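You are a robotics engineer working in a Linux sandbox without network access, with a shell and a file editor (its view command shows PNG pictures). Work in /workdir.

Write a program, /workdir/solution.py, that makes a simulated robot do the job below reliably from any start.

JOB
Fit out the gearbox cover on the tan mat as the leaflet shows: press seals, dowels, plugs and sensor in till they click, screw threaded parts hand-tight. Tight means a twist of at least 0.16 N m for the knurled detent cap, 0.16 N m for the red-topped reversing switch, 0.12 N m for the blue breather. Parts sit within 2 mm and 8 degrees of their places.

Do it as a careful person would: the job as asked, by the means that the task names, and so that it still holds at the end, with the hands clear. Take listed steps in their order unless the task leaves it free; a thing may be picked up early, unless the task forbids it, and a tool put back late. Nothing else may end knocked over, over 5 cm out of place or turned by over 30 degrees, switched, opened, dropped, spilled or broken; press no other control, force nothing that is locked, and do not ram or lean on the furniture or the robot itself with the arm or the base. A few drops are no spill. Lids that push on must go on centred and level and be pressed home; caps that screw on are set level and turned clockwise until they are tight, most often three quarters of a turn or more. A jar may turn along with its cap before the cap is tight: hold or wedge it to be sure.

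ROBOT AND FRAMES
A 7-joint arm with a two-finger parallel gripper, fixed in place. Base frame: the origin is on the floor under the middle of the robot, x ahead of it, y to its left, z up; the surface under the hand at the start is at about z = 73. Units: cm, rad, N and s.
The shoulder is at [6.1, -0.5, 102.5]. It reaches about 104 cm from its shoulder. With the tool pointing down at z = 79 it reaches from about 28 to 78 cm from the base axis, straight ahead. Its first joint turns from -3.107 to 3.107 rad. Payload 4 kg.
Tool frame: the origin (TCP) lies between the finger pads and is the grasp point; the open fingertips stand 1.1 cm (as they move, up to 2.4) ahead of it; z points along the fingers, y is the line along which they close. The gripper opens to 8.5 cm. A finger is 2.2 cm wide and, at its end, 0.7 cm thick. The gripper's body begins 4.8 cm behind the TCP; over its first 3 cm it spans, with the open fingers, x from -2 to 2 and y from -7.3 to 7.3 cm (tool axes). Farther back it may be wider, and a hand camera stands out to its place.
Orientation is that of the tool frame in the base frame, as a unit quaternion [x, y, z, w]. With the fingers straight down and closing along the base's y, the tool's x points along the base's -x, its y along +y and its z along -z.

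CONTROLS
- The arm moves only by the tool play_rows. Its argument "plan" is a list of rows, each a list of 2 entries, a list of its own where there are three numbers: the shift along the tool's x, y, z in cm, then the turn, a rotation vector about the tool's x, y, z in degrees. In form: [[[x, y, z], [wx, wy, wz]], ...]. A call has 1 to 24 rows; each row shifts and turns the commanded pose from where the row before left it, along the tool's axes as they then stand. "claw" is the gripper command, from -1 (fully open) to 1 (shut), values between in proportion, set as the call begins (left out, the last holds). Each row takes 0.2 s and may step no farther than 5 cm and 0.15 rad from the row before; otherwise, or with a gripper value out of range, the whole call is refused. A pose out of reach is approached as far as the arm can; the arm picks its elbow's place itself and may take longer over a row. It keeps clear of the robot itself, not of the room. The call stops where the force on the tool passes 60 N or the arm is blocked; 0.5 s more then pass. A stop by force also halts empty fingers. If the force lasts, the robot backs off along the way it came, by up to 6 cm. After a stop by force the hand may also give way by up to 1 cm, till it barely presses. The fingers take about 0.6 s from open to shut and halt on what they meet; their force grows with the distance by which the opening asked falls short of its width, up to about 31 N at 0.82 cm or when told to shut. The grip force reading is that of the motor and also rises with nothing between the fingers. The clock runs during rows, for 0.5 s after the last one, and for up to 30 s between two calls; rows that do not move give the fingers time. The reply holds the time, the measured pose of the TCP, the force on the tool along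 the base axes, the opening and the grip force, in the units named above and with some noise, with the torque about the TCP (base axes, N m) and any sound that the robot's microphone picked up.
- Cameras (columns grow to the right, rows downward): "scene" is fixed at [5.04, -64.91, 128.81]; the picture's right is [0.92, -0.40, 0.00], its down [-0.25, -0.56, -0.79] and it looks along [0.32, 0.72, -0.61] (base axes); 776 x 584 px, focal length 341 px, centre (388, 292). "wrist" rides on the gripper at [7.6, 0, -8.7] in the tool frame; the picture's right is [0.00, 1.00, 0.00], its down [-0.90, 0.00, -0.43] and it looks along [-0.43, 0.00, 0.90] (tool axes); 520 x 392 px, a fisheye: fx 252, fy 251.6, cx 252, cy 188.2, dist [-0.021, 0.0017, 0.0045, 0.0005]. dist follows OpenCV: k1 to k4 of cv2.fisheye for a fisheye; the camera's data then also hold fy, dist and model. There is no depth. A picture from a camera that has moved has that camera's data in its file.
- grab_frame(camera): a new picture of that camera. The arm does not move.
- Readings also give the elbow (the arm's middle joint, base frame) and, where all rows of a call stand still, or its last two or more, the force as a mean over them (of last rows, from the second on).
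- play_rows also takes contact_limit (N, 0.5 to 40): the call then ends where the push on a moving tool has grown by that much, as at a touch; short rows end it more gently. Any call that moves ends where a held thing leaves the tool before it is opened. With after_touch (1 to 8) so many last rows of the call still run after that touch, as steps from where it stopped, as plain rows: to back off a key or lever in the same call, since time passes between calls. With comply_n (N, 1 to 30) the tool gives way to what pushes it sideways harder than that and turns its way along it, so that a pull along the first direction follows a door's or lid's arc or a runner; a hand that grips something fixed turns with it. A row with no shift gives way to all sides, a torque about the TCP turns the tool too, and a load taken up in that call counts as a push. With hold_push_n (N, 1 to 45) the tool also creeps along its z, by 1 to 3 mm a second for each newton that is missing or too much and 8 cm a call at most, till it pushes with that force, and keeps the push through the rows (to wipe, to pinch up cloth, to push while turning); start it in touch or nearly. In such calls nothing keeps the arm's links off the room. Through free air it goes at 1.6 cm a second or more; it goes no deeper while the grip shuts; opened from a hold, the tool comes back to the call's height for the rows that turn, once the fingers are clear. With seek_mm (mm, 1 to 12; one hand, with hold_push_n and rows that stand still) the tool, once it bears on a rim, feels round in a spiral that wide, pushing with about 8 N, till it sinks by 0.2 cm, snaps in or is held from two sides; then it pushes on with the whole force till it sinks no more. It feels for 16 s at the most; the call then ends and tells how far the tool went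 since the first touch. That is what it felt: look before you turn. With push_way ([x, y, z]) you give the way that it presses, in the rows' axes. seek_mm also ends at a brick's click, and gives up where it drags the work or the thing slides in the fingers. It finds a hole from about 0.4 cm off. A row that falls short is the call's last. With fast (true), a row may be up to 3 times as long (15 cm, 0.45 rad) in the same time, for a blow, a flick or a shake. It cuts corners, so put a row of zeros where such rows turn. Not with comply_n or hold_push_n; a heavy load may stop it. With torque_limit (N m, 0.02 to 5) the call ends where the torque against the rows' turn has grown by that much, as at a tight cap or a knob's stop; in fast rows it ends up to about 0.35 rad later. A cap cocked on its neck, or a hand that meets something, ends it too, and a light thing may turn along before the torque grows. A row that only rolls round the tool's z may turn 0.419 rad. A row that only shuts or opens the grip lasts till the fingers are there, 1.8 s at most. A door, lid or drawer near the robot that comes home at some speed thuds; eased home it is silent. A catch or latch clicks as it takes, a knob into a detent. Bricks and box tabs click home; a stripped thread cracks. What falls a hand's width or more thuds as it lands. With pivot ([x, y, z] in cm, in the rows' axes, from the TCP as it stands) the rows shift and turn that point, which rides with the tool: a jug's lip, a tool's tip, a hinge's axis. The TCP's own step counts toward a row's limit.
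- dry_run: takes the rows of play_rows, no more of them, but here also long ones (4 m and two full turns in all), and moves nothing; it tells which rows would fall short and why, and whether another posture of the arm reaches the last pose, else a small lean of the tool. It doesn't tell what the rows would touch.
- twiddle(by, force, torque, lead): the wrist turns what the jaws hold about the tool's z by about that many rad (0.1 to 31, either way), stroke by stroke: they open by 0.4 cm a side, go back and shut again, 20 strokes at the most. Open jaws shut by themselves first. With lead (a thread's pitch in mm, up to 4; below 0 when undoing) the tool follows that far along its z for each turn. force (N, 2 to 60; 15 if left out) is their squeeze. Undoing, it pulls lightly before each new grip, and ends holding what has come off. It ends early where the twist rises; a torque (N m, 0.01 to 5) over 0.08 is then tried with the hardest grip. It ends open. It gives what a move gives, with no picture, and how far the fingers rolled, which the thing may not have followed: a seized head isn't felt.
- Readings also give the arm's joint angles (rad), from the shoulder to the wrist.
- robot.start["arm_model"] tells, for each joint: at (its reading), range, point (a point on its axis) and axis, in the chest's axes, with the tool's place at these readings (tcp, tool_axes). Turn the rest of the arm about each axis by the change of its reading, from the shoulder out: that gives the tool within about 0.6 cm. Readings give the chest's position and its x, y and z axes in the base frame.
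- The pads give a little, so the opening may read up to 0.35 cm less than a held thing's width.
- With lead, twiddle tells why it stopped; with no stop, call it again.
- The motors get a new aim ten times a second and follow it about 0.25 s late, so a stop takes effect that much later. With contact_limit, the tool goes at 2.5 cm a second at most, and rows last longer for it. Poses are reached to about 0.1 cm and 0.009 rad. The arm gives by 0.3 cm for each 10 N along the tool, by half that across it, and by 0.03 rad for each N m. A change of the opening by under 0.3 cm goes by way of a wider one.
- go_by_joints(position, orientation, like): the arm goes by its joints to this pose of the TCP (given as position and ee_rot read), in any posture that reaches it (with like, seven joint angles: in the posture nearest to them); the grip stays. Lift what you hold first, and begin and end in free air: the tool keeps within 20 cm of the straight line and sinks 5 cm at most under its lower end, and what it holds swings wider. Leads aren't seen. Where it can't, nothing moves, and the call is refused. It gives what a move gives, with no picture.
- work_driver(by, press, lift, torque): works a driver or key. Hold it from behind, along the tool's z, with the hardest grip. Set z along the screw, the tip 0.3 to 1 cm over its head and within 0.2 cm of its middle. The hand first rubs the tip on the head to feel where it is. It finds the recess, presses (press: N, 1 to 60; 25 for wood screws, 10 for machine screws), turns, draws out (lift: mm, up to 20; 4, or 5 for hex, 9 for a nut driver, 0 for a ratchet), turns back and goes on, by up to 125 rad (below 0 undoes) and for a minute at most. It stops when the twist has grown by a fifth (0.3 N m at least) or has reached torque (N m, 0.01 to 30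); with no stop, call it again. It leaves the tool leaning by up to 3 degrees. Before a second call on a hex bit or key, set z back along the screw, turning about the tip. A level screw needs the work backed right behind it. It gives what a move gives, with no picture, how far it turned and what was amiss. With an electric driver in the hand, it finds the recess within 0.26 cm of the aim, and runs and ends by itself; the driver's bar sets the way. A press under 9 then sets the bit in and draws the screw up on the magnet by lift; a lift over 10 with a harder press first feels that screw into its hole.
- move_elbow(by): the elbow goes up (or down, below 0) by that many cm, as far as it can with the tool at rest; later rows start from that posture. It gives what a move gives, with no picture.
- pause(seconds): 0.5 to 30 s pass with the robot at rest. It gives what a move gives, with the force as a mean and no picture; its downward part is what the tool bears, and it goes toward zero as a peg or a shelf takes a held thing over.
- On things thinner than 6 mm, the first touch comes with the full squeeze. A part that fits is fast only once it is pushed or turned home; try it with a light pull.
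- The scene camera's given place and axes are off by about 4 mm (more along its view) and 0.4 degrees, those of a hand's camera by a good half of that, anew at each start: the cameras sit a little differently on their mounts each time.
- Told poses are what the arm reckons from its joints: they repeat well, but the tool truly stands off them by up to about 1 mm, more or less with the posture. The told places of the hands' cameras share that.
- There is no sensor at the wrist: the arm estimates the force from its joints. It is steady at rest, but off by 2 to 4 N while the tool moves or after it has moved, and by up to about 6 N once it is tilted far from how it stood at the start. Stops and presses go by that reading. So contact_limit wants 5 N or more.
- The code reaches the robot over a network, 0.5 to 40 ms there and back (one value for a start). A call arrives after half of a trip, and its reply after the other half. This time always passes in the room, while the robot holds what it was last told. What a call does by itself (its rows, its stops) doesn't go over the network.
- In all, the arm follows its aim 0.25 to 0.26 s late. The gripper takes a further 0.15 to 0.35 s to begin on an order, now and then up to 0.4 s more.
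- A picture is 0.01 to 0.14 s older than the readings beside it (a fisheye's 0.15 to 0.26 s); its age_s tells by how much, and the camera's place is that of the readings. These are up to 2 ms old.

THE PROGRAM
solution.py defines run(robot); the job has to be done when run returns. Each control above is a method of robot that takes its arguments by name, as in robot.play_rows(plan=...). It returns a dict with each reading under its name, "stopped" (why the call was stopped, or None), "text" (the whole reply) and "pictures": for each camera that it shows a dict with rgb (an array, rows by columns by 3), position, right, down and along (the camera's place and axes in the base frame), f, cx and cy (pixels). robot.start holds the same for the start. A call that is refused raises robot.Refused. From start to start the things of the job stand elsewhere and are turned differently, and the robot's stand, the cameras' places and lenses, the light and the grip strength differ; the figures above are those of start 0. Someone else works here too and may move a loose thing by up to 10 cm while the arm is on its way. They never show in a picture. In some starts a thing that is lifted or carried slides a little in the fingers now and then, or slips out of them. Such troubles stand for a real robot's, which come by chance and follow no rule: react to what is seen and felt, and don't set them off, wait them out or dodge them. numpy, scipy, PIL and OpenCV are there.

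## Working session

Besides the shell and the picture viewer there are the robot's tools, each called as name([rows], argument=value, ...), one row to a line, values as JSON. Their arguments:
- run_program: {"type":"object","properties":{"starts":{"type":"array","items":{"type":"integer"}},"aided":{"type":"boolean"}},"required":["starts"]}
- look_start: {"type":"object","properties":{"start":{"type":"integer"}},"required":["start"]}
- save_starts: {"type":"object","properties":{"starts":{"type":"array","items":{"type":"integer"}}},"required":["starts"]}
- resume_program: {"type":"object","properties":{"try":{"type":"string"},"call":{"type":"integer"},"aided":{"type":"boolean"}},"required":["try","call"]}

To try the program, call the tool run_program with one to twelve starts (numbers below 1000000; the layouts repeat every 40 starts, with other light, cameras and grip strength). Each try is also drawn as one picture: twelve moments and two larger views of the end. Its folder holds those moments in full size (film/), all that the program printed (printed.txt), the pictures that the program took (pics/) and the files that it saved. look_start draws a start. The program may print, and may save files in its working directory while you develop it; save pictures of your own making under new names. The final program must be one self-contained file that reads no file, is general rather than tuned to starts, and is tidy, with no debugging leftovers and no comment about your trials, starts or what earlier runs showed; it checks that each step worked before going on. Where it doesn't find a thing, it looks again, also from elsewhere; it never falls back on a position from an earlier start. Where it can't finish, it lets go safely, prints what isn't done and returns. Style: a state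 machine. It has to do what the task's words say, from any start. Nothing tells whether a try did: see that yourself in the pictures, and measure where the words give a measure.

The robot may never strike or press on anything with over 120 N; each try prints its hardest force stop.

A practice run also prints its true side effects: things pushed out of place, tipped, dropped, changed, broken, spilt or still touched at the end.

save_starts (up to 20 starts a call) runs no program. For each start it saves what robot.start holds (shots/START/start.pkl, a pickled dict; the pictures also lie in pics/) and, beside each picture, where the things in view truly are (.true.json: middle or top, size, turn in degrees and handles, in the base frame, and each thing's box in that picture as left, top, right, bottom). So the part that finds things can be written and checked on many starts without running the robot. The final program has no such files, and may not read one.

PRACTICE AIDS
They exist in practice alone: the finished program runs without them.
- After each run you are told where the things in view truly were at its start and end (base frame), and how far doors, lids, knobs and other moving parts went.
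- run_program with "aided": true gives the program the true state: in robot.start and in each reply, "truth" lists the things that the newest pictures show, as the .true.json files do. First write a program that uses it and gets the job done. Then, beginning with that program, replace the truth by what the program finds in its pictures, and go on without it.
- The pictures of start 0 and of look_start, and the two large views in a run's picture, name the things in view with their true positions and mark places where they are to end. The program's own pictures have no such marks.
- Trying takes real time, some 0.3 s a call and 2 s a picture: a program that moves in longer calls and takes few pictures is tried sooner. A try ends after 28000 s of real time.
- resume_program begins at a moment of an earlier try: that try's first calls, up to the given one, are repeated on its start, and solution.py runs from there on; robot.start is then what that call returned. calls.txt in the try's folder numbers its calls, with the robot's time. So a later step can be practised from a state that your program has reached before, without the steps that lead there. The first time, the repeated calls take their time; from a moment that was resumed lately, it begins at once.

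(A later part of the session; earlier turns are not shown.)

```bash
cd /workdir && cat src/30_vision.py src/35_search.py
```

```text
# ---------------------------------------------------------------- seeing parts

# Each surface's colour against the mat's, as three clouds. A cloud is its share, then the
# mean and the spread of lightness, redness and blueness.
COLOURS = {
    "mat": ((0.62, 0.10, 0.00, 0.00, 0.05, 0.02, 0.02),
            (0.35, 0.10, 0.00, 0.00, 0.05, 0.02, 0.02),
            (0.03, -0.13, 0.00, 0.00, 0.10, 0.02, 0.02)),
    "bench": ((0.66, 0.30, -0.02, 0.22, 0.06, 0.02, 0.02),
              (0.19, 0.15, -0.01, 0.08, 0.05, 0.02, 0.03),
              (0.15, 0.22, -0.01, 0.14, 0.06, 0.02, 0.03)),
    "beyond": ((0.44, -0.14, -0.01, 0.25, 0.14, 0.02, 0.03),
               (0.29, -0.07, -0.29, 0.06, 0.06, 0.02, 0.02),
               (0.27, -0.68, -0.01, 0.12, 0.36, 0.02, 0.07)),
    "fixture": ((0.49, 0.44, -0.03, 0.22, 0.22, 0.02, 0.03),
                (0.39, -0.16, -0.01, 0.07, 0.25, 0.02, 0.12),
                (0.12, -0.14, -0.08, -0.39, 0.19, 0.03, 0.10)),
    "steel": ((0.59, -0.03, -0.01, 0.12, 0.20, 0.02, 0.07),
              (0.23, 0.50, -0.03, 0.19, 0.23, 0.03, 0.04),
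              (0.18, -0.36, 0.13, 0.13, 0.20, 0.11, 0.04)),
    "mirror": ((0.74, -0.12, 0.00, 0.00, 0.13, 0.02, 0.04),
               (0.18, 0.03, -0.01, 0.11, 0.14, 0.02, 0.05),
               (0.08, 0.37, -0.03, 0.18, 0.17, 0.04, 0.04)),
    "stem": ((0.45, 0.00, 0.00, 0.04, 0.11, 0.02, 0.06),
             (0.30, 0.23, -0.02, 0.19, 0.24, 0.02, 0.04),
             (0.25, -0.30, 0.00, 0.11, 0.15, 0.02, 0.07)),
    "cage": ((0.63, -0.19, -0.02, 0.13, 0.34, 0.02, 0.08),
             (0.26, -0.14, -0.04, -0.10, 0.32, 0.02, 0.08),
             (0.11, 0.49, -0.08, 0.01, 0.14, 0.04, 0.13)),
    "black": ((0.63, -0.50, -0.01, 0.01, 0.33, 0.02, 0.05),
              (0.25, -0.41, -0.01, 0.16, 0.21, 0.02, 0.03),
              (0.12, -1.12, -0.02, 0.08, 0.18, 0.03, 0.04)),
    "grey": ((0.50, 0.50, -0.02, 0.23, 0.13, 0.02, 0.02),
             (0.29, 0.04, -0.01, 0.18, 0.25, 0.02, 0.03),
             (0.21, -0.23, 0.00, 0.11, 0.34, 0.02, 0.05)),
    "brown": ((0.64, -0.21, 0.28, 0.06, 0.16, 0.03, 0.02),
              (0.19, -0.19, 0.09, 0.03, 0.18, 0.07, 0.04),
              (0.17, -0.79, 0.22, -0.01, 0.17, 0.06, 0.03)),
    "green": ((0.37, -0.33, -0.20, -0.07, 0.34, 0.10, 0.06),
              (0.37, -0.56, -0.49, -0.22, 0.26, 0.07, 0.04),
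              (0.26, -0.54, -0.66, -0.32, 0.21, 0.06, 0.04)),
    "knurl": ((0.68, -0.37, 0.02, -0.28, 0.10, 0.02, 0.07),
              (0.27, -0.14, 0.01, -0.07, 0.11, 0.02, 0.06),
              (0.05, 0.00, -0.05, -0.18, 0.12, 0.03, 0.06)),
    "brass": ((0.70, -0.12, -0.05, -0.22, 0.21, 0.03, 0.06),
              (0.17, 0.42, -0.15, -0.13, 0.13, 0.04, 0.08),
              (0.12, 0.52, -0.07, 0.19, 0.09, 0.03, 0.07)),
    "blue": ((0.45, -0.08, 0.07, 0.78, 0.10, 0.02, 0.07),
             (0.42, -0.14, 0.07, 0.48, 0.29, 0.02, 0.12),
             (0.13, -0.07, 0.02, 0.14, 0.19, 0.02, 0.09)),
    "red": ((0.41, -0.02, 0.25, 0.11, 0.30, 0.15, 0.05),
            (0.39, -0.11, 0.67, 0.09, 0.11, 0.08, 0.03),
            (0.20, -0.47, 0.56, 0.05, 0.14, 0.12, 0.03)),
    "yellow": ((0.45, 0.14, -0.11, -0.34, 0.10, 0.04, 0.10),
               (0.30, -0.19, -0.03, -0.17, 0.22, 0.03, 0.11),
               (0.26, -0.26, -0.09, -0.46, 0.17, 0.03, 0.09)),
    "cup": ((0.57, 0.01, -0.11, -0.45, 0.15, 0.02, 0.06),
            (0.22, 0.15, -0.09, -0.26, 0.10, 0.05, 0.06),
            (0.21, -0.50, -0.10, -0.58, 0.17, 0.03, 0.09)),
}
TELLING = ("brown", "green", "blue", "red")
EDGE_WEIGHT = 20.0
ANY_COLOUR = 2.5
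DOUBT = 1.0
SAME_COLOUR = np.float32([0.1, 0.03, 0.04])


def window(image, corner, size):
    """A piece of an image, zero beyond its border."""
    return cv2.warpAffine(image, np.float32([[1, 0, -corner[0]], [0, 1, -corner[1]]]), tuple(size),
                          flags=cv2.INTER_NEAREST)


def paint(canvas, view, part, corner=0, scale=1):
    """Draws a part, far prisms first, each face with a value of its own; gives the values' looks."""
    def fill(points, look):
        looks.append(look)
        pixels = ((view.project(points) - corner + 0.5) * scale - 0.5) * 16
        cv2.fillConvexPoly(canvas, cv2.convexHull(pixels.round().astype(np.int32)), len(looks) - 1, shift=4)

    looks = ["hole"]
    level = (view.eye - part.foot) @ part.axes[:, 2]
    for prism in sorted(part.kind.stack, key=lambda p: -abs((p.low + p.high) / 2 - level)):
        fill(np.vstack([part.place(prism.outline, z) for z in (prism.low, prism.high)]), prism.wall)
        if not prism.low < level < prism.high:
            z, marks = (prism.high, prism.above) if level > prism.low else (prism.low, prism.below)
            if prism.face != prism.wall:
                fill(part.place(prism.outline, z), prism.face)
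            for radius, look in marks:
                fill(part.place(radius * CIRCLE, z), look)
    return looks


def silhouette(view, parts):
    """The pixels that the parts cover, and those next to them."""
    canvas = np.zeros(view.grey.shape, np.uint8)
    for part in parts:
        paint(canvas, view, part)
    return cv2.dilate(canvas, np.ones((5, 5), np.uint8)) > 0


def edges(layers, soften):
    """The layers' edges as vectors at twice their angle, so that the sign of a step doesn't count."""
    slopes = [cv2.Sobel(layer, -1, 1, 0, scale=0.125) + 1j * cv2.Sobel(layer, -1, 0, 1, scale=0.125)
              for layer in layers]
    doubled = sum(slope * slope for slope in slopes)
    doubled = doubled / (np.sqrt(abs(doubled)) + 1e-6) / (np.sqrt(abs(doubled)) * soften + 1)
    return np.dstack([doubled.real, doubled.imag]).astype(np.float32)


class Scene:
    """A view in colours relative to the mat's, with the odds of each look at each pixel.

    The cover and the rack are left out, unless an earlier view from the same place shows them bare.
    """

    def __init__(self, view, station, earlier=None):
        self.view, self.known = view, {}
        rows, columns = view.grey.shape
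        pixels = np.stack(np.meshgrid(np.arange(columns), np.arange(rows)), -1)
        table = view.on_level(pixels, TABLE)
        local = station.cover.to_local(table)
        covered = silhouette(view, station.bosses)
        for solid in station.fixtures:
            covered |= solid.hides(view.eye, table, 0.2)
        free = (view.free > 0) & ~silhouette(view, station.fitted)
        self.uncovered = free & ~covered
        self.usable = free & ~station.leaflet.hides(view.eye, table, 0.3)
        self.open = self.uncovered & self.usable
        self.colours = self.relative(self.uncovered & inside(local, *MAT, 0.5))
        grounds = {"mat": inside(local, *MAT, -0.3) & ~covered,
                   "bench": ~inside(local, *MAT, 0.3) & inside(local, *BENCH, -0.4) & ~covered,
                   "beyond": ~inside(local, *BENCH, 0.4) & ~covered, "fixture": covered}
        self.ground = np.max([np.where(where, self.likelihood(name), 0) for name, where in grounds.items()], 0)
        light, red, blue = np.moveaxis(self.colours, 2, 0)
        self.edges = edges([light, 2 * red, 2 * blue], 5.0)
        if earlier:
            pixels = earlier.project(view.on_level(pixels, CASTING[2] + 0.4))
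            bare = covered & self.usable & earlier.sees(pixels)
            self.compare(sample(Scene(earlier, station).colours, pixels), bare)
        self.ground = np.maximum(self.ground, ANY_COLOUR)
        self.edges *= self.open[..., None]
        self.explain([])

    def compare(self, before, bare):
        """Takes the colours that these pixels had before as their ground."""
        near = np.ones((3, 3), np.uint8)
        off = np.maximum(cv2.erode(before, near) - self.colours, self.colours - cv2.dilate(before, near))
        off = np.square(np.maximum(off, 0) / SAME_COLOUR).sum(-1)
        self.ground = np.where(bare, -np.log(SAME_COLOUR.prod() * (1 + off / 7) ** 5), self.ground)
        self.edges[bare & (cv2.dilate(off, near) < 3)] = 0
        self.open = self.open | bare

    def relative(self, on_mat):
        """Lightness, redness and blueness against the mat nearby."""
        rgb = cv2.GaussianBlur(self.view.rgb, (0, 0), 0.6) + 1
        hue = np.log(rgb[..., [0, 2]] / rgb[..., [1]])
        tan = on_mat & (hue[..., 0] > 0.06) & (hue[..., 1] < -0.15)
        tan = tan if tan.any() else on_mat | True
        weight = np.float32(on_mat & (np.linalg.norm(hue - np.median(hue[tan], 0), axis=2) < 0.11))
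        mat = ((cv2.GaussianBlur(rgb * weight[..., None], (0, 0), 14) + 1e-3 * np.median(rgb[tan], 0))
               / (cv2.GaussianBlur(weight, (0, 0), 14) + 1e-3)[..., None])
        red, green, blue = np.moveaxis(rgb / mat, 2, 0)
        light = (red + green + blue) / 3
        return np.stack([np.log(light + 0.1), (red - green + (blue - green) / 3) / (light + 0.2),
                         (blue - green) / (light + 0.2)], -1)

    def likelihood(self, name):
        total = 0
        for cloud in np.float32(COLOURS[name]):
            off = np.square((self.colours - cloud[1:4]) / cloud[4:]).sum(-1)
            total = total + cloud[0] / cloud[4:].prod() * (1 + off / 7) ** -5
        return np.log(total + 1e-2)

    def odds(self, look):
        """Log odds of a look against the ground; before a fixture only a telling colour counts."""
        if look not in self.known:
            odds = np.clip(self.likelihood(look) - self.ground, -3, 3) - DOUBT
            self.known[look] = np.float32(np.where(self.open, odds, np.maximum(odds, 0) * (look in TELLING)))
        return self.known[look]

    def explain(self, parts):
        """Keeps the pixels of these parts out of further matches."""
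        self.unexplained = np.float32(self.usable & ~silhouette(self.view, parts))

    def oddities(self, kinds):
        """The unexplained pixels that look like one of these kinds."""
        looks = set().union(*(kind.looks for kind in kinds)) - {"hole"}
        return np.float32(np.max([self.odds(look) for look in looks], 0) > 1) * self.unexplained

    def shows(self, point, steepness=0.6):
        ray, (column, row) = point - self.view.eye, self.view.project(point)
        return -ray[2] > steepness * np.linalg.norm(ray) and -20 < column < 540 and -20 < row < 330

    def shows_well(self, part):
        clear = sample(self.unexplained * self.open, self.view.project(part.corners)).mean()
        return self.shows(part.middle, 0.7) and clear > 0.7 and np.linalg.norm(part.middle - self.view.eye) < 36

    def match(self, part, shifts):
        """For the part at each of the shifts: how well it fits, and the pixels that it would show."""
        view = self.view
        pixels = view.project(part.corners)
        corner = np.floor(pixels.min(0)).astype(int) - 2
        size = np.ceil(pixels.max(0)).astype(int) + 3 - corner
        canvas = np.zeros(3 * size[::-1], np.uint8)
        looks = paint(canvas, view, part, corner, 3)
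        layers = {value: cv2.resize(np.float32(canvas == value), tuple(size), interpolation=cv2.INTER_AREA)
                  for value in np.flatnonzero(np.bincount(canvas.ravel()))}
        moves = view.project(part.middle + shifts) - view.project(part.middle)
        low = np.floor(moves.min(0)).astype(int) - 2
        span = np.ceil(moves.max(0)).astype(int) + 2 - low

        unexplained = window(self.unexplained, corner + low, size + span)

        def correlate(image, layer):
            piece = (window(image, corner + low, size + span).T * unexplained.T).T
            return cv2.matchTemplate(piece, layer, cv2.TM_CCORR)

        fit = EDGE_WEIGHT * correlate(self.edges, edges(layers.values(), 0.0))
        fit += sum(correlate(self.odds(looks[value]), layer) for value, layer in layers.items() if looks[value] != "hole")
        shown = correlate(self.open.view(np.uint8), 1 - layers[0])
        return sample(np.dstack([fit, shown]), moves - low, cv2.INTER_CUBIC).T


def find_leaflet(scenes, cover):
    """The front middle and turn of the leaflet's white stand, in the cover's frame."""
    front, side = np.arange(-20.0, 21, 2), np.arange(0.5, 16, 1.0)
    edge = np.vstack([np.c_[0 * front, front], np.c_[side, 0 * side + LEAFLET_HALF], np.c_[side, 0 * side - LEAFLET_HALF]])
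    inward = np.repeat([[0.5, 0], [0, -0.5], [0, 0.5]], [len(front), len(side), len(side)], 0)
    places = box_points((8, 17), (-12, 12), (TABLE, TABLE), 0.25)[::2]
    best = (0.0, None)
    for angle in np.radians(np.arange(-7, 7.5, 1.0)):
        total = 0
        for scene in scenes:
            whiteness = np.where(scene.uncovered, np.clip(scene.colours[..., 2] / 0.15, 0, 1), np.nan)
            sides = [np.c_[edge + way * inward, 0 * edge[:, 0]] @ turn_z(angle).T for way in (1, -1)]
            inner, outer = (sample(whiteness, scene.view.project(cover.to_base(places[:, None] + s))) for s in sides)
            total = total + np.nansum(inner - outer, 1)
        best = max(best, (total.max(), (*places[total.argmax(), :2], angle)), key=lambda option: option[0])
    return best[1] if best[0] > 15 else None


def resting(kind, point, axes):
    """A part with these axes that rests on the level of the point, its middle above it."""
    part = Part(kind, np.zeros(3), axes)
    return part.moved(point - at_height(part.middle, part.floor))


def pointing(azimuth, slope, roll):
    return Rotation.from_euler("ZYZ", [azimuth, np.pi / 2 - slope, roll]).as_matrix()


def stances(kind, upright):
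    """The axes with which a part can rest on the mat: standing, or else lying and on its head."""
    if upright:
        return [turn_z(a) for a in np.radians(np.arange(0, {SENSOR: 360, SWITCH: 60}.get(kind, 1), 30))]
    rolls = (-np.pi / 2, np.pi / 2) if kind is SENSOR else (np.pi / 6,)
    turns = np.radians(np.arange(0, 180 if kind.reversible else 360, 22.5))
    lying = [pointing(turn, slope, roll) for turn in turns for slope in kind.rests for roll in rolls
             if kind.width < 2 * kind.length]
    topsy = not kind.reversible and kind not in (PLUNGER, SENSOR)
    return lying + [axes @ np.diag([1, -1, -1]) for axes in stances(kind, True) if topsy]


def attitudes(kind):
    """Axes in all directions, for a part that has fallen onto something."""
    rolls = np.arange(6) * np.pi / 3 if kind is SENSOR else [0.0]
    slopes = np.radians(np.arange(0 if kind.reversible else -90, 91, 22.5))
    return [pointing(turn, slope, roll) for slope in slopes for roll in rolls
            for turn in np.linspace(0, 2 * np.pi, int(14 * np.cos(slope)) + 1, endpoint=False)]


def best_shift(scenes, part, shifts):
    fit, shown = sum(scene.match(part, shifts) for scene in scenes)
    best = fit.argmax()
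    return part.moved(shifts[best], float(fit[best]), float(shown[best]))


def refine(scenes, part, reach=0.6):
    """Fits a part's place closely, and its turn about the vertical where that shows."""
    part = best_shift(scenes, part, level_grid(reach, 0.1))
    if part.kind.flats or abs(part.axes[2, 2]) < 0.95:
        for step in np.radians([16, 8, 4, 2]):
            turned = [part.turned(angle, part.middle) for angle in (-step, 0, step)]
            part = max((best_shift(scenes, p, level_grid(0.4, 0.05)) for p in turned), key=lambda p: p.score)
    return best_shift(scenes, part, level_grid(0.16, 0.02))


def best_stance(scenes, kind, place, upright, reach):
    """The best match of a kind round a place, or None where no picture shows it."""
    near = [scene for scene in scenes if scene.shows(place)]
    shifts = level_grid(reach, 0.16)
    tries = [best_shift(near, resting(kind, place, axes), shifts) for axes in stances(kind, upright) if near]
    return max(tries, key=lambda part: part.score, default=None)


def identify(scenes, part):
    """Tells whether a part stands, lies or is on its head, and fits it closely."""
    place = at_height(part.middle, part.floor)
    near = [scene for scene in scenes if scene.shows(place)]
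    fits = [refine(near, fit) for fit in (best_stance(near, part.kind, place, up, 1.6) for up in (True, False)) if fit]
    return max(fits, key=lambda fit: fit.score * (1.05 if fit.standing else 1), default=part)


def convincing(part):
    return part is not None and part.score > max(100, 0.6 * part.shown)


def still_there(part):
    return part.score > -0.5 * part.shown


def tumbled(scenes, kind, middle):
    """The best match of a kind near a point, at any height and in any attitude."""
    def cube(reach):
        return box_points(*[(-reach, reach)] * 3, reach / 5)

    def around(middle, axes):
        return Part(kind, middle - axes[:, 2] * kind.length / 2, axes)

    near = [scene for scene in scenes if scene.shows(middle)]
    if len(near) < 2:
        return None
    fits = sorted((best_shift(near, around(middle, axes), cube(1.5)) for axes in attitudes(kind)),
                  key=lambda fit: fit.score)[-3:]
    for step in np.radians([12, 12, 6, 3]):
        spins = Rotation.from_rotvec(step * np.vstack([np.zeros(3), np.eye(3), -np.eye(3)])).as_matrix()
        fits = [max((best_shift(near, around(fit.middle, spin @ fit.axes), cube(0.4)) for spin in spins),
                    key=lambda fit: fit.score) for fit in fits]
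    fit = max(fits, key=lambda fit: fit.score)
    return refine(near, resting(kind, at_height(fit.middle, TABLE), fit.axes)) if fit.floor < TABLE + 0.4 else fit


def odd_points(scenes, station, kind):
    """The points on and round the cover at which most pictures show something like a kind."""
    points = station.cover.to_base(box_points((-13, 14), (-26, 20), (TABLE + 0.7, 80), 0.5))
    oddness = sum(sample(cv2.GaussianBlur(scene.oddities([kind]), (0, 0), 6), scene.view.project(points))
                  for scene in scenes)
    for _ in range(3):
        point = points[oddness.argmax()]
        if oddness.max() > 0.5:
            yield point
        oddness[np.linalg.norm((points - point)[:, :2], axis=1) < 3] = 0


def find_fallen(scenes, station, kind):
    """Finds one part of a kind: on the mat, or where it has fallen onto or against something."""
    found = find_parts(scenes, station, [kind])
    for scene in scenes:
        scene.explain(station.loose)
    points = [part.middle for part in found] + list(odd_points(scenes, station, kind))
    options = found + [tumbled(scenes, kind, point) for point in points]
    options = [part for part in options if convincing(part) and station.can_hold(part)]
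    return max(options, key=lambda part: part.score * (1.15 if part in found else 1), default=None)


def odd_places(scenes, station, kinds):
    """Places on the bench where something unexplained shows."""
    x, y = np.meshgrid(np.arange(*BENCH[0], 0.25), np.arange(*BENCH[1], 0.25))
    points = station.cover.to_base(np.stack([x, y, 0 * x + TABLE + 1], -1))
    oddness = np.zeros(x.shape, np.float32)
    for scene in scenes:
        rays = points - scene.view.eye
        steep = -rays[..., 2] > 0.6 * np.linalg.norm(rays, axis=-1)
        seen = sample(scene.oddities(kinds), scene.view.project(points)) * steep
        oddness = np.maximum(oddness, cv2.GaussianBlur(np.float32(seen), (0, 0), 2))
    places = []
    while oddness.max() > 0.45 and len(places) < 60:
        row, column = np.unravel_index(oddness.argmax(), oddness.shape)
        places.append(at_height(points[row, column], TABLE))
        cv2.circle(oddness, (int(column), int(row)), 11, 0, -1)
    return places


def find_parts(scenes, station, wanted):
    """Finds the wanted kinds, the clearest first, in what the known parts leave unexplained."""
    wanted, found = list(wanted), []

    def propose(kind, place, upright):
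        part = best_stance(scenes, kind, place, upright, 2.9)
        if convincing(part) and station.can_hold(part):
            pool.append((part, place, upright, len(found)))

    for upright in (True, False):
        for scene in scenes:
            scene.explain(station.loose + found)
        pool = []
        for place in odd_places(scenes, station, wanted) if wanted else []:
            for kind in dict.fromkeys(wanted):
                propose(kind, place, upright)
        while pool and wanted:
            pool.sort(key=lambda entry: entry[0].score - 0.5 * entry[0].shown)
            part, place, upright, age = pool.pop()
            if part.kind not in wanted:
                continue
            if all(np.linalg.norm(other.middle - part.middle) > 7 for other in found[age:]):
                found.append(identify(scenes, part))
                wanted.remove(part.kind)
                for scene in scenes:
                    scene.explain(station.loose + found)
            propose(part.kind, place, upright)
    return found
```

```bash
cd /workdir && cat src/40_plan.py; sed -n 360,391p src/10_base.py; cat dev/trace.py; cat dev/ed.py; cat dev/show.sh; cat dev/vlib.py
```

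```text
# ---------------------------------------------------------------- grips and placings

# Heights of the part's foot: where it meets its bore, where it stops when it is set in, and
# where it ends. The twist is asked of a threaded part, well above what counts as tight.
Step = namedtuple("Step", "kind bore entry set seat finish twist", defaults=[0.0])
STEPS = (
    Step(LARGE_BEARING, "large", 76.94, 76.2, 76.2, "slip"),
    Step(SMALL_BEARING, "small", 76.94, 76.2, 76.2, "slip"),
    Step(LARGE_SEAL, "large", 77.7, 77.15, 76.94, "click"),
    Step(SMALL_SEAL, "small", 77.6, 77.1, 76.94, "click"),
    Step(PLUNGER, "detent", 78.54, 76.2, 76.2, "slip"),
    Step(SPRING, "detent", 80.0, 77.25, 77.25, "slip"),
    Step(CAP, "detent", 80.0, 78.3, 77.8, "screw", 0.22),
    Step(BREATHER, "vent", 78.23, 77.6, 77.1, "screw", 0.17),
    Step(SWITCH, "switch", 77.62, 77.2, 76.7, "screw", 0.22),
    Step(SENSOR, "sensor", 78.02, 76.7, 76.41, "click"),
    Step(DOWEL, "dowel 1", 77.33, 76.6, 76.2, "click"),
    Step(DOWEL, "dowel 2", 77.33, 76.6, 76.2, "click"),
    Step(PLUG, "port 1", 77.23, 76.7, 76.4, "click"),
    Step(PLUG, "port 2", 77.23, 76.7, 76.4, "click"),
    Step(PLUG, "port 3", 77.23, 76.7, 76.4, "click"),
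)
SOFT = (LARGE_SEAL, SMALL_SEAL)
STAND_OFF = 6.0
SWIVELS = np.radians(np.arange(-135, 136, 15))
SKEWS = np.radians([0, -10, 10, -20, 20])
UPRIGHT_TILTS = np.radians(np.r_[-12:18:3, 18:71:4])
LEANING_TILTS = np.radians(np.arange(-40, 61, 5))
TILT_RANGE = np.radians([-42, 68])

# The width is what the jaws close on; the part is given as it will be once they have.
Grip = namedtuple("Grip", "cost pose opening width part")


def azimuth(way):
    return np.arctan2(way[1], way[0])


def backed(pose, distance):
    return shifted(pose, -distance * tool_axes(pose.heading, pose.tilt)[:, 2])


def headings_at(point, angle=None, spacing=2 * np.pi):
    """Headings that the wrist can take at a point: all, or those at a spacing from an angle."""
    bearing = bearing_of(point)
    if angle is None:
        return bearing + SWIVELS
    return bearing + wrap(angle - bearing + np.arange(0, 6.2, spacing))


def cramp(room):
    """What it costs to work with so little room."""
    return 12 * np.maximum(0.8 - room, 0) ** 2 + 0.15 * np.maximum(2.0 - room, 0)


def strain(pose):
    """What it costs to swivel the hand, and to tilt it out of the arm's plane."""
    swivel = pose.heading - bearing_of(pose.point)
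    return 0.2 * abs(swivel) + 0.8 * abs(pose.tilt * np.sin(swivel))


def tips_at(point, width, heading, tilt, floor):
    """The pose with the fingertips round a point; leaning, their lower corner stays off the floor."""
    inset = 0.5 * np.clip(tilt / 0.35, -1, 1)
    dip = (1.1 - abs(inset)) * abs(np.sin(tilt))
    point = at_height(point, max(point[2] + dip / 2, floor + 0.17 + dip))
    return Pose(point - tool_axes(heading, tilt) @ [-inset, 0, fingertip(width)], heading, tilt)


def lowest_tip(pose, opening):
    return pose.point[2] - fingertip(opening) * np.cos(pose.tilt) - 1.1 * abs(np.sin(pose.tilt))


class Held:
    """A part in the tool's frame."""

    def __init__(self, part, pose, width):
        axes = tool_axes(pose.heading, pose.tilt)
        self.kind, self.part = part.kind, Part(part.kind, (part.foot - pose.point) @ axes, axes.T @ part.axes)
        axis = part.axes[:, 2]
        self.crosswise = abs(self.part.axes[1, 2]) < 0.3
        self.tilt, self.width = pose.tilt, width
        self.slope = np.arctan2(axis[2], axis @ flat(pose.heading))

    def centre(self):
        """The closing jaws have brought its axis between them."""
        self.part = self.part.moved([0, -self.part.middle[1], 0])

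    def tilt_for(self, slope):
        """The tool's tilt that gives the part's axis this slope."""
        return self.tilt + wrap(slope - self.slope)

    def at(self, pose):
        axes = tool_axes(pose.heading, pose.tilt)
        return Part(self.kind, pose.point + axes @ self.part.foot, axes @ self.part.axes)

    def pose_for(self, foot, heading, tilt):
        return Pose(foot - tool_axes(heading, tilt) @ self.part.foot, heading, tilt)

    def resting_tilt(self):
        """The tilt for setting it down as near to standing as the hand can, and a rank for what is left to do."""
        if not self.crosswise:
            return self.tilt, 2.5
        ends = (np.pi / 2, -np.pi / 2) if self.kind.reversible else (np.pi / 2,)
        tilts = [(self.tilt_for(end), np.clip(self.tilt_for(end), *TILT_RANGE)) for end in ends]
        wanted, tilt = min(tilts, key=lambda pair: 10 * abs(pair[0] - pair[1]) + abs(pair[0]))
        return tilt, 0 if wanted == tilt else 0.5 + abs(wanted - tilt)


def least_tilt(point):
    """The tilt that the tool needs to have its fingertips at a point."""
    poses = (tips_at(point, 1.0, bearing_of(point), tilt, TABLE) for tilt in np.radians(np.arange(0, 60)))
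    return next((pose.tilt for pose in poses if reachable(pose)), np.pi / 3)


def needed_tilt(station, step):
    """The tilt that the tool needs to bring a part over its bore."""
    return least_tilt(at_height(bore_centre(station.cover, step.bore), step.entry + 0.6 + step.kind.hold))


def placing(station, held, step):
    """The best pose that sets the held part into its bore, or None if it needs a new grip."""
    tilt = held.tilt_for(np.pi / 2)
    if not held.crosswise or abs(tilt) > needed_tilt(station, step) + (0.04 if step.finish == "screw" else 0.15):
        return None
    foot = at_height(bore_centre(station.cover, step.bore), step.set)
    headings = headings_at(foot)
    if held.kind is SENSOR:
        ear = azimuth(held.at(Pose(foot, 0.0, tilt)).axes[:, 0])
        headings = headings_at(foot, station.cover.angle + np.pi - ear)
    poses = [held.pose_for(foot, heading, tilt) for heading in headings]
    poses = [pose for pose in poses if reachable(pose) and reachable(shifted(pose, (step.entry - step.set) * UP))]
    if not poses:
        return None
    room = station.room(poses, held.width + 0.7, station.at_bore(step.bore))
    costs = cramp(room) + [strain(pose) for pose in poses]
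    return poses[costs.argmin()] if room[costs.argmin()] > 0.1 else None


def holds(part):
    """The ways to take a part, as (point for the fingertips, width, heading, skew).

    Jaws that are skew to the part's flats or length turn it as they close.
    """
    kind, axis = part.kind, part.axes[:, 2]
    head = part.foot + axis * (kind.hold + kind.length) / 2
    if axis[2] > 0.97:
        heights = [kind.hold] if part.standing else [kind.hold, max(kind.hold, kind.length - 0.5)]
        ways = [(part.foot + height * axis, kind.width, azimuth(part.axes[:, 0]), kind.flats) for height in heights]
    elif axis[2] < -0.97:
        ways = [(head - 0.4 * UP, kind.width, azimuth(part.axes[:, 0]), kind.flats)]
    else:
        ways = [(head - depth * UP, kind.width, azimuth(axis), np.pi) for depth in (0.9, 0.3)]
    if abs(axis[2]) < 0.5:
        ways.append((part.middle - 0.6 * UP, kind.length, azimuth(axis) + np.pi / 2, np.pi))
    for point, width, angle, spacing in ways:
        for skew in SKEWS if spacing else [0.0]:
            for heading in headings_at(point, angle + skew, spacing) if spacing else headings_at(point):
                yield point, width, heading, skew


def best_grip(station, part, step):
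    """The grip that has room and brings the part nearest to its bore, or None."""
    options = []
    tilts = np.r_[needed_tilt(station, step), UPRIGHT_TILTS] if part.standing else LEANING_TILTS
    for point, width, heading, skew in holds(part):
        taken = part.turned(skew, point)
        for pose in (tips_at(point, width, heading, tilt, part.floor) for tilt in tilts):
            if reachable(pose) and reachable(backed(pose, STAND_OFF)):
                tilt, rank = Held(taken, pose, width).resting_tilt()
                cost = 2.5 * rank + abs(pose.tilt) + abs(tilt) + 0.5 * (tilt < -0.5) + 3 * abs(skew) + strain(pose)
                options.append(Grip(cost, pose, width + 2.2 * abs(skew), width, taken))
    best = None
    for grip in sorted(options, key=lambda grip: grip.cost):
        if best and grip.cost > best.cost:
            break
        way = [backed(grip.pose, distance) for distance in (0, 2, 4, STAND_OFF)] + [shifted(grip.pose, 2 * UP)]
        shut = station.room(way, grip.width, [part]).min()
        if shut <= 0:
            continue
        regrip = 0.0 if part.standing and placing(station, Held(grip.part, grip.pose, grip.width), step) else 1.0
        for play, risk in ((1.5, 0.0), (0.7, 0.4)):
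            room = min(shut, station.room(way, grip.opening + play, [part]).min())
            cost = grip.cost + regrip + risk + cramp(room)
            if room > 0 and not (best and cost > best.cost):
                best = grip._replace(cost=cost, opening=grip.opening + play)
    return best


def resting_place(station, held, near):
    """The pose that sets the held part down on a free spot of the mat within easy reach."""
    tilt, rank = held.resting_tilt()
    spots = station.cover.to_base(box_points((MAT[0][0] + 4, 9), (MAT[1][0] + 4, MAT[1][1] - 3), (TABLE, TABLE), 1.5)[::2])
    free = np.min([station.gap(spots + height * UP) for height in (0.5, 4)], 0)
    out = np.linalg.norm((spots - SHOULDER)[:, :2], axis=1)
    costs = (0.02 * np.linalg.norm(spots - near, axis=1) + 0.25 * np.maximum(6.5 + min(2 * rank, 2) - free, 0)
             + 0.2 * np.maximum(out - (56 if rank else 66), 0) + 0.2 * np.maximum(36 - out, 0))
    best = (np.inf, None)
    for cost, spot in sorted(zip(costs, spots), key=lambda option: option[0])[:150]:
        if cost > best[0]:
            break
        poses = []
        for heading in headings_at(spot)[::2]:
            part = held.at(Pose(np.zeros(3), heading, tilt))
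            poses.append(Pose(spot - at_height(part.middle, part.floor), heading, tilt))
        poses = [shifted(pose, max(TABLE + 0.17 - lowest_tip(pose, held.width), 0) * UP) for pose in poses]
        for pose in (pose for pose in poses if reachable(pose) and reachable(backed(pose, STAND_OFF))):
            room = station.room([pose, backed(pose, 3)], held.width + 1.2).min()
            total = cost + cramp(room) + strain(pose)
            best = min(best, (total, pose), key=lambda option: option[0])
    return best[1]


def best_drag(station, part):
    """Where the shut fingers touch a part from above and which way they draw it into the open, or None."""
    top = at_height(part.middle, part.post[3])
    poses = [Pose(top - tool_axes(heading, tilt) @ [-1.1 * np.sign(tilt), 0, fingertip(0)], heading, tilt)
             for heading in headings_at(top) for tilt in np.radians(np.arange(0, 66, 8))]
    poses = [pose for pose in poses if reachable(pose) and reachable(shifted(pose, 2 * UP))]
    if not poses:
        return None
    room = np.minimum(*(station.room([shifted(pose, rise * UP) for pose in poses], 0.0, [part]) for rise in (-0.2, 2)))
    poses = [poses[i] for i in np.argsort(cramp(room) + [0.5 * pose.tilt + strain(pose) for pose in poses])[:8] if room[i] > 0]
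    outline, best = part.corners + 0.3 * UP, (-np.inf, None)
    tight = min(station.gap(outline, [part], 10).min(), 0.2) - 0.3
    for way in ring(16):
        for pose in poses:
            for length in (2, 4, 7, 11):
                path = [shifted(pose, way * at) for at in np.arange(1, length + 0.5)]
                gaps = station.gap(np.array([outline + via.point - pose.point for via in path]), [part], 10).min(1)
                if (gaps.min() < tight or station.room(path, 0.0, [part]).min() < 0.1 or not reachable(path[-1])
                        or not inside(station.cover.to_local(top + way * length), *MAT, 3)):
                    break
                nearer = np.linalg.norm(top - SHOULDER) - np.linalg.norm(top + way * length - SHOULDER)
                gain = min(gaps[-1], 5) + 0.2 * nearer - 0.15 * length
                best = max(best, (gain, (pose, way * length)), key=lambda option: option[0])
    return best[1]


def working_pose(station, point, opening, bore):
    """The steepest pose with room that has the fingertips at a point over a bore."""
    tilt = least_tilt(point)
    poses = [Pose(point - tool_axes(heading, tilt)[:, 2] * fingertip(opening), heading, tilt)
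             for heading in headings_at(point)]
    poses = [pose for pose in poses if reachable(pose)] or [poses[len(poses) // 2]]
    room = station.room(poses, opening, station.at_bore(bore))
    return poses[np.argmin(cramp(room) + [strain(pose) for pose in poses])]
def fit_cover(views, cover, mount):
    """Refines the cover's frame and the camera's mount together.

    Also gives how far the picture that agrees least would have the cover shifted.
    """
    values = np.r_[cover.origin[:2], cover.angle, mount]
    spread = np.r_[[0.3] * 3, [0.004] * 3]

    def apply(values):
        for view in views:
            view.remount(values[3:])
        return Frame(*values[:3])

    def misfit(values):
        frame = apply(values)
        parts = [rim_misfit(view, pixels, bore_centre(frame, name), BORES[name].radius)
                 for view, name, pixels in rims]
        return np.concatenate(parts + [values[3:] / spread])

    for reach in (0.45, 0.4, 0.3, 0.2):
        frame = apply(values)
        shifts = [rim_shift(view, frame) if reach > 0.35 else 0 for view in views]
        rims = [(view, name, rim_pixels(view, bore_centre(frame, name) + shift, bore.radius, reach))
                for view, shift in zip(views, shifts) for name, bore in BORES.items()]
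        rims = [rim for rim in rims if len(rim[2]) >= 26]
        if len(rims) < 5:
            return cover, mount, np.inf
        values = least_squares(misfit, values, loss="soft_l1", f_scale=0.3,
                               x_scale=np.r_[0.1, 0.1, 0.01, spread], max_nfev=15).x
    frame = apply(values)
    facing = [view for view in views if np.linalg.norm((view.eye - frame.origin)[:2]) < 12]
    return frame, values[3:], max((np.linalg.norm(rim_shift(view, frame)) for view in facing), default=0.0)


# ---- development tracing (not part of the final program)
import pickle as _pk, time as _tm, traceback as _tb
_LOG = open('log.txt', 'w', buffering=1); _PICS = []
def _log(*a): print(*a, file=_LOG)
class _Spy:
    def __init__(s, robot): s.r = robot; s.start = robot.start; s.Refused = robot.Refused; s.n = 0; s.job = None; s.t = 0; s.all = {}
    def __getattr__(s, name):
        f = getattr(s.r, name)
        def call(**k):
            s.n += 1; o = f(**k); s.t = o.get('t', s.t)
            if name == 'grab_frame':
                j = s.job; _PICS.append(dict(tag=j.state, n=s.n, pic=o['pictures']['wrist'], point=j.arm.point, axes=j.arm.axes, pose=tuple(j.arm.pose), opening=j.arm.opening, truth=o.get('truth'), step=j.step and (j.step.kind.name, j.step.bore),
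                    loose=j.station and [(p.kind.name, p.foot, p.axes) for p in j.station.loose], fitted=j.station and [(p.kind.name, p.foot, p.axes) for p in j.station.fitted], held=j.held and (j.held.part.foot, j.held.part.axes)))
                _log(f'   {s.n} picture {len(_PICS)-1}'); s.truth = o.get('truth'); s.all.update({(t['name'], tuple(np.round(t['centre']))): t for t in s.truth or [] if 'centre' in t})
            else:
                extra = [l for l in o['text'].split('\n') if l.startswith(('heard', 'stopped', 'the tool went', 'fingers rolled', 'strokes'))]
                opts = {a: (round(b, 2) if isinstance(b, float) else b) for a, b in k.items() if a not in ('plan', 'like', 'position', 'orientation', 'push_way')}
                _log(f"   {s.n} t{s.t:.0f} {name if name != 'play_rows' else len(k['plan'])} {opts or ''} p{o['position']} f{np.round(o['contact_force']).astype(int).tolist()} w{o['grip_width']} g{o['grip_force']:.1f} {' | '.join(extra).replace('the force on the tool changed by as much as was asked; the commanded pose now lies on the row', 'TOUCH#').split('#')[0][:170]}")
            return o
        return call
def _truth(job, spy, tag):
    if 'truth' not in spy.start or not job.step: return
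    job.look(); ts = [t for t in spy.truth if t['name'] == job.step.kind.name]
    if not ts: _log('  TRUTH', tag, 'unseen'); return
    t = min(ts, key=lambda t: np.linalg.norm(np.array(t['centre']) - job.arm.point)); c = np.array(t['centre'])
    if job.step.kind is SENSOR: c = c + 0.8 * flat(np.radians(t['yaw'] + 90))
    s = f"  TRUTH {tag} {t['centre']} yaw {t['yaw']} tilt {t['tilt']} z {t['foot_top_z']} from bore {np.round((c - bore_centre(job.station.cover, job.step.bore))[:2], 2)}"
    if job.held: s += f" in hand off {np.round((c - job.held.at(job.arm.pose).middle) @ job.arm.axes, 2)}"
    _log(s)
def _run(self):
    spy = self.robot; spy.job = self; state = self.find_cover; last = None
    try:
        while state:
            self.state = state.__name__; t = _tm.process_time()
            a = self.arm; _log(f"{self.state} {self.step.kind.name + '/' + self.step.bore if self.step else ''} sw {np.degrees(a.pose.heading - bearing_of(a.point)):.0f} tilt {np.degrees(a.pose.tilt):.0f} j {np.round(a.joints, 1).tolist()}")
            if self.state in TRUTH_AT: _truth(self, spy, self.state)
            if self.state == 'approach' and last in ('search', 'inspect') and 'truth' in spy.start: _log('  TRUE', [(t['centre'], t['tilt']) for t in spy.all.values() if t['name'] == self.step.kind.name])
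            if self.state in ('search', 'inspect'): spy.all = {}
            last = self.state
            if self.state == 'pick': _log(f'  part {self.part.foot.round(2)} axis {self.part.axes[:, 2].round(2)} q {self.part.score / max(self.part.shown, 1):.2f} grip cost {self.grip.cost:.2f} w {self.grip.width} open {self.grip.opening:.1f} tilt {np.degrees(self.grip.pose.tilt):.0f}')
            n = len(self.undone)
            try: state = state()
            except self.robot.Refused as refusal: _log('REFUSED', refusal); state = self.recover(refusal)
            if len(self.undone) > n: _log('GAVE UP', self.undone[-1][1])
            if self.state in ('survey', 'search', 'inspect') and self.station: _log('  missing', [k.name for k in self.missing()], 'odd', [(p.kind.name[:12], p.middle.round(1).tolist(), p.axes[:, 2].round(2).tolist(), round(p.score), round(p.shown)) for p in self.station.loose if not p.standing])
    except Exception:
        _log(_tb.format_exc()); raise
    finally:
        st = self.station
        _pk.dump(dict(D=_PICS, cover=st and (*st.cover.origin[:2], st.cover.angle), mount=self.mount, leaflet=st and st.leaflet_place), open('data.pkl', 'wb'))
TRUTH_AT = ('carry', 'set_down', 'set_in', 'press', 'done', 'lost', 'retake', 'take_out')
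Job.run = _run
def run(robot):
    Job(_Spy(robot)).run()
def sub(f,a,b,n=1):
    s=open(f).read(); assert s.count(a)>=1,(f,a); assert n==0 or s.count(a)==1,('many',f,a); open(f,'w').write(s.replace(a,b))
B,W,V,S,P,J=['/workdir/src/'+x for x in ('10_base.py','20_world.py','30_vision.py','35_search.py','40_plan.py','50_job.py')]
show () 
{ 
    awk -v a=$2 -v b=$3 '/^   [0-9]+ /{n=$1} n>=a && n<=b' runs/$1/log.txt | grep -v " picture " | sed -e 's/ j \[.*//' -e "s/[{}']//g" -e 's/contact_limit/lim/' | cut -c1-${4:-175}
}
import pickle,glob,types,sys,time
exec(''.join(open(f).read() for f in sorted(glob.glob('/workdir/src/[1234]*.py'))))
K={t.kind.name:t.kind for t in STEPS}; KINDS=list(K.values())
def load_run(path):
    d=pickle.load(open(path+'/data.pkl','rb')); st=Station(Frame(*d['cover'])); V=[]
    for x in d['D']:
        v=View(x['pic'],types.SimpleNamespace(point=x['point'],axes=x['axes'],opening=x['opening'],pose=x.get("pose") and Pose(*x["pose"])),d['mount']); v.tag=x['tag']; v.truth=x['truth']; V.append(v)
    return st,V
def true_part(t):
    k=K[t['name']]; c=np.array(t['centre']); yaw=np.radians(t['yaw'])
    if t['tilt']>12: return None
    foot=at_height(c,t['foot_top_z'][0])
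    if k is SENSOR:
        foot=foot+0.8*flat(yaw+np.pi/2); yaw-=np.pi/2
    return Part(k,foot,turn_z(yaw))
def true_parts(v): return [p for p in (true_part(t) for t in v.truth if t['name'] in K) if p is not None]
def save(f,im): cv2.imwrite(f,np.ascontiguousarray(np.clip(im,0,255).astype(np.uint8)[...,::-1]))
def grid(ims,n):
    ims=list(ims)+[ims[0]*0]*(-len(ims)%n)
    return np.vstack([np.hstack(ims[i:i+n]) for i in range(0,len(ims),n)])
RUNS=sorted(glob.glob('/workdir/runs/00[89]_start*'))
def load_scenes(path):
    d=pickle.load(open(path+'/data.pkl','rb')); st,V=load_run(path)
    if 'leaflet' not in d:
        c,m,e=fit_cover(V[:9],st.cover,d['mount']); d['cover']=(*c.origin[:2],c.angle); d['mount']=m; st=Station(c)
        d['leaflet']=find_leaflet([Scene(v,st) for v in V[:9]],c); pickle.dump(d,open(path+'/data.pkl','wb')); st,V=load_run(path)
    st.place_leaflet(*d['leaflet'])
    return st,[Scene(v,st) for v in V]
def outline(im,view,part,col=(255,0,255),corner=0,scale=1):
    c=np.zeros(im.shape[:2],np.uint8); paint(c,view,part,corner,scale)
    e=(c!=cv2.erode(c,np.ones((2,2),np.uint8))); im[e]=col
def crop(view,part,n=44,scale=3,parts=None):
    c=(view.project(part.middle)-n).round().astype(int)
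    im=cv2.resize(window(view.rgb,c,(2*n,2*n)),None,fx=scale,fy=scale,interpolation=cv2.INTER_CUBIC)
    im=im*min(3,190/max(1,np.percentile(im[...,0],70)))
    for p in ([part] if parts is None else parts): outline(im,view,p,(255,0,255),c,scale)
    return im
import json
C=pickle.load(open('/workdir/dev/covers.pkl','rb'))
C[19]=(65.2,22.7,np.pi/4)
def layout(s):
    T=[]
    for cam in ('scene','wrist'):
        t=json.load(open(f'/workdir/shots/{s}/pics/000_{cam}.true.json')); t=t if isinstance(t,list) else t['things']
        T+=[x for x in t if 'centre' in x and not any(x['name']==y['name'] and x['centre']==y['centre'] for y in T)]
    if s not in C: return None
    x,y,a=C[s]; d,l=turn_z(-a)[:2,:2]@[x,y]; d=52.2+5*round((d-52.2)/5); l=5*round(l/5); x,y=turn_z(a)[:2,:2]@[d,l]
    st=Station(Frame(x,y,a)); lf=[t for t in T if 'leaflet' in t['name']]
    if lf:
        t=lf[0]; b=np.radians(t['yaw']+90); f=st.cover.to_local(np.array(t['centre'])-flat(b)*9.65); st.place_leaflet(f[0],f[1],wrap(b-a))
    else: st.place_leaflet(11.5,0,0)
    for t in T:
        if t['name'] not in K: continue
        p=true_part(t)
        if p is None:
            k=K[t['name']]; ax=np.diag([1.,-1,-1]) if t['tilt']>170 else Rotation.from_euler('ZYZ',[{4:-0.6,19:2.46,28:2.36}[s],np.pi/2-k.rests[-1],0]).as_matrix()
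            p=resting(k,at_height(t['centre'],TABLE),ax)
        st.loose.append(p)
    return st
def load_pic(run,i):
    """Station as it was known at picture i of a traced run, and the picture's view."""
    d=pickle.load(open(f'/workdir/runs/{run}/data.pkl','rb')); st=Station(Frame(*d['cover'])); st.place_leaflet(*d['leaflet'])
    if i>=1000: i=min(range(len(d['D'])),key=lambda k:abs(d['D'][k]['n']-(i-1000)))
    x=d['D'][i]; st.loose=[Part(K[n],f,a) for n,f,a in x['loose'] or []]; st.fitted=[Part(K[n],f,a) for n,f,a in x['fitted'] or []]
    v=View(x['pic'],types.SimpleNamespace(point=x['point'],axes=x['axes'],opening=x['opening'],pose=x.get("pose") and Pose(*x["pose"])),d['mount']); v.tag=x['tag']; v.truth=x['truth']; v.x=x; v.i=i
    return st,v
def bright(v,k=1.0): return cv2.resize(v.rgb*min(2.5,200/np.percentile(v.rgb,88)),None,fx=k,fy=k,interpolation=cv2.INTER_CUBIC)
def traced(run,tags):
    """Yields (station, view) for the pictures of a traced run that were taken in these states."""
    d=pickle.load(open(run+'/data.pkl','rb'))
    for i,x in enumerate(d['D']):
        if x['tag'] not in tags: continue
        st=Station(Frame(*d['cover'])); st.place_leaflet(*d['leaflet'])
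        st.loose=[Part(K[n],f,a) for n,f,a in x['loose'] or []]; st.fitted=[Part(K[n],f,a) for n,f,a in x['fitted'] or []]
        v=View(x['pic'],types.SimpleNamespace(point=x['point'],axes=x['axes'],opening=x['opening'],pose=x.get("pose") and Pose(*x["pose"])),d['mount']); v.tag=x['tag']; v.truth=x['truth']; v.x=x; v.i=i
        yield st,v
def grounds(st,S):
    v=S.view; H,W=v.grey.shape
    local=st.cover.to_local(v.on_level(np.stack(np.meshgrid(np.arange(W),np.arange(H)),-1),TABLE))
    return local,{"mat":inside(local,*MAT,0.3),"bench":~inside(local,*MAT,-0.3)&inside(local,*BENCH,0.4),"beyond":~inside(local,*BENCH,-0.4)&inside(local,*BENCH,-2.5)}
```

```bash
cd /workdir; ls dev; ls runs | tail -30; cat dev/sum.py
```

```text
ba.py
ba3.pkl
cf.py
collect.py
covers.pkl
ed.py
ev_cover.py
ev_near.py
ev_plan.py
ev_survey.py
feet.py
geo.py
good_017.py
learn.py
samples.pkl
samples.py
show.sh
slides.py
sum.py
t1.py
t2.py
trace.py
tw.py
vlib.py
x1.py
x2.py
x3.py
x4.py
x5.py
xlib.py
010_start6
011_start13
011_start19
011_start22
011_start28
011_start30
011_start33
011_start37
011_start39
011_start4
011_start9
012_start10
012_start13
012_start19
013_start13
014_start13
015_start13
016_start13
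017_start10
017_start19
017_start45
017_start51
017_start53
017_start58
017_start61
017_start64
017_start66
017_start67
017_start77
017_start78
"""Per step: the states gone through, shown only where they are not the plain way."""
import sys,re,glob
for d in sys.argv[1:]:
  for f in sorted(glob.glob(d+'/log.txt'),key=lambda f:int(f.split('start')[1].split('/')[0])):
    steps=[]; n=0; pre=[]
    for l in open(f):
        m=re.match(r'   (\d+) ',l)
        if m: n=int(m[1])
        if l.startswith('next_step'): steps.append([None,n,[]]); continue
        cur=steps[-1][2] if steps else pre
        m=re.match(r'([a-z_]+) (.*?) ?sw ',l)
        if m:
            if steps and not steps[-1][0]: steps[-1][0]=m[2]
            cur.append(m[1])
        elif l.startswith(('GAVE','REFUSED','Trace')): cur.append('<'+l.strip()[:60]+'>')
        elif 'passed its limit' in l: cur.append(f'!60N@{n}')
        elif 'thud' in l: cur.append(f'!thud@{n}')
        elif 'crack' in l: cur.append(f'!crack@{n}')
        elif 'blocked' in l: cur.append(f'!blocked@{n}')
        elif 'seek_mm' in l: cur.append('seek')
    print('==',f.split('/')[-2],' '.join(pre))
    for name,n,st in steps:
        s=' '.join(st).replace('approach pick carry set_in','OK').replace('approach pick set_down','re')
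        if not re.fullmatch(r'(re )?OK (seek )?(start_thread screw )?press done|finish',s): print(f'  {name} @{n}:',re.sub(r'\b(\w+ \w+|\w+)( \1\b){2,}',lambda m:f'({m[1]})*',s)[:330])
```

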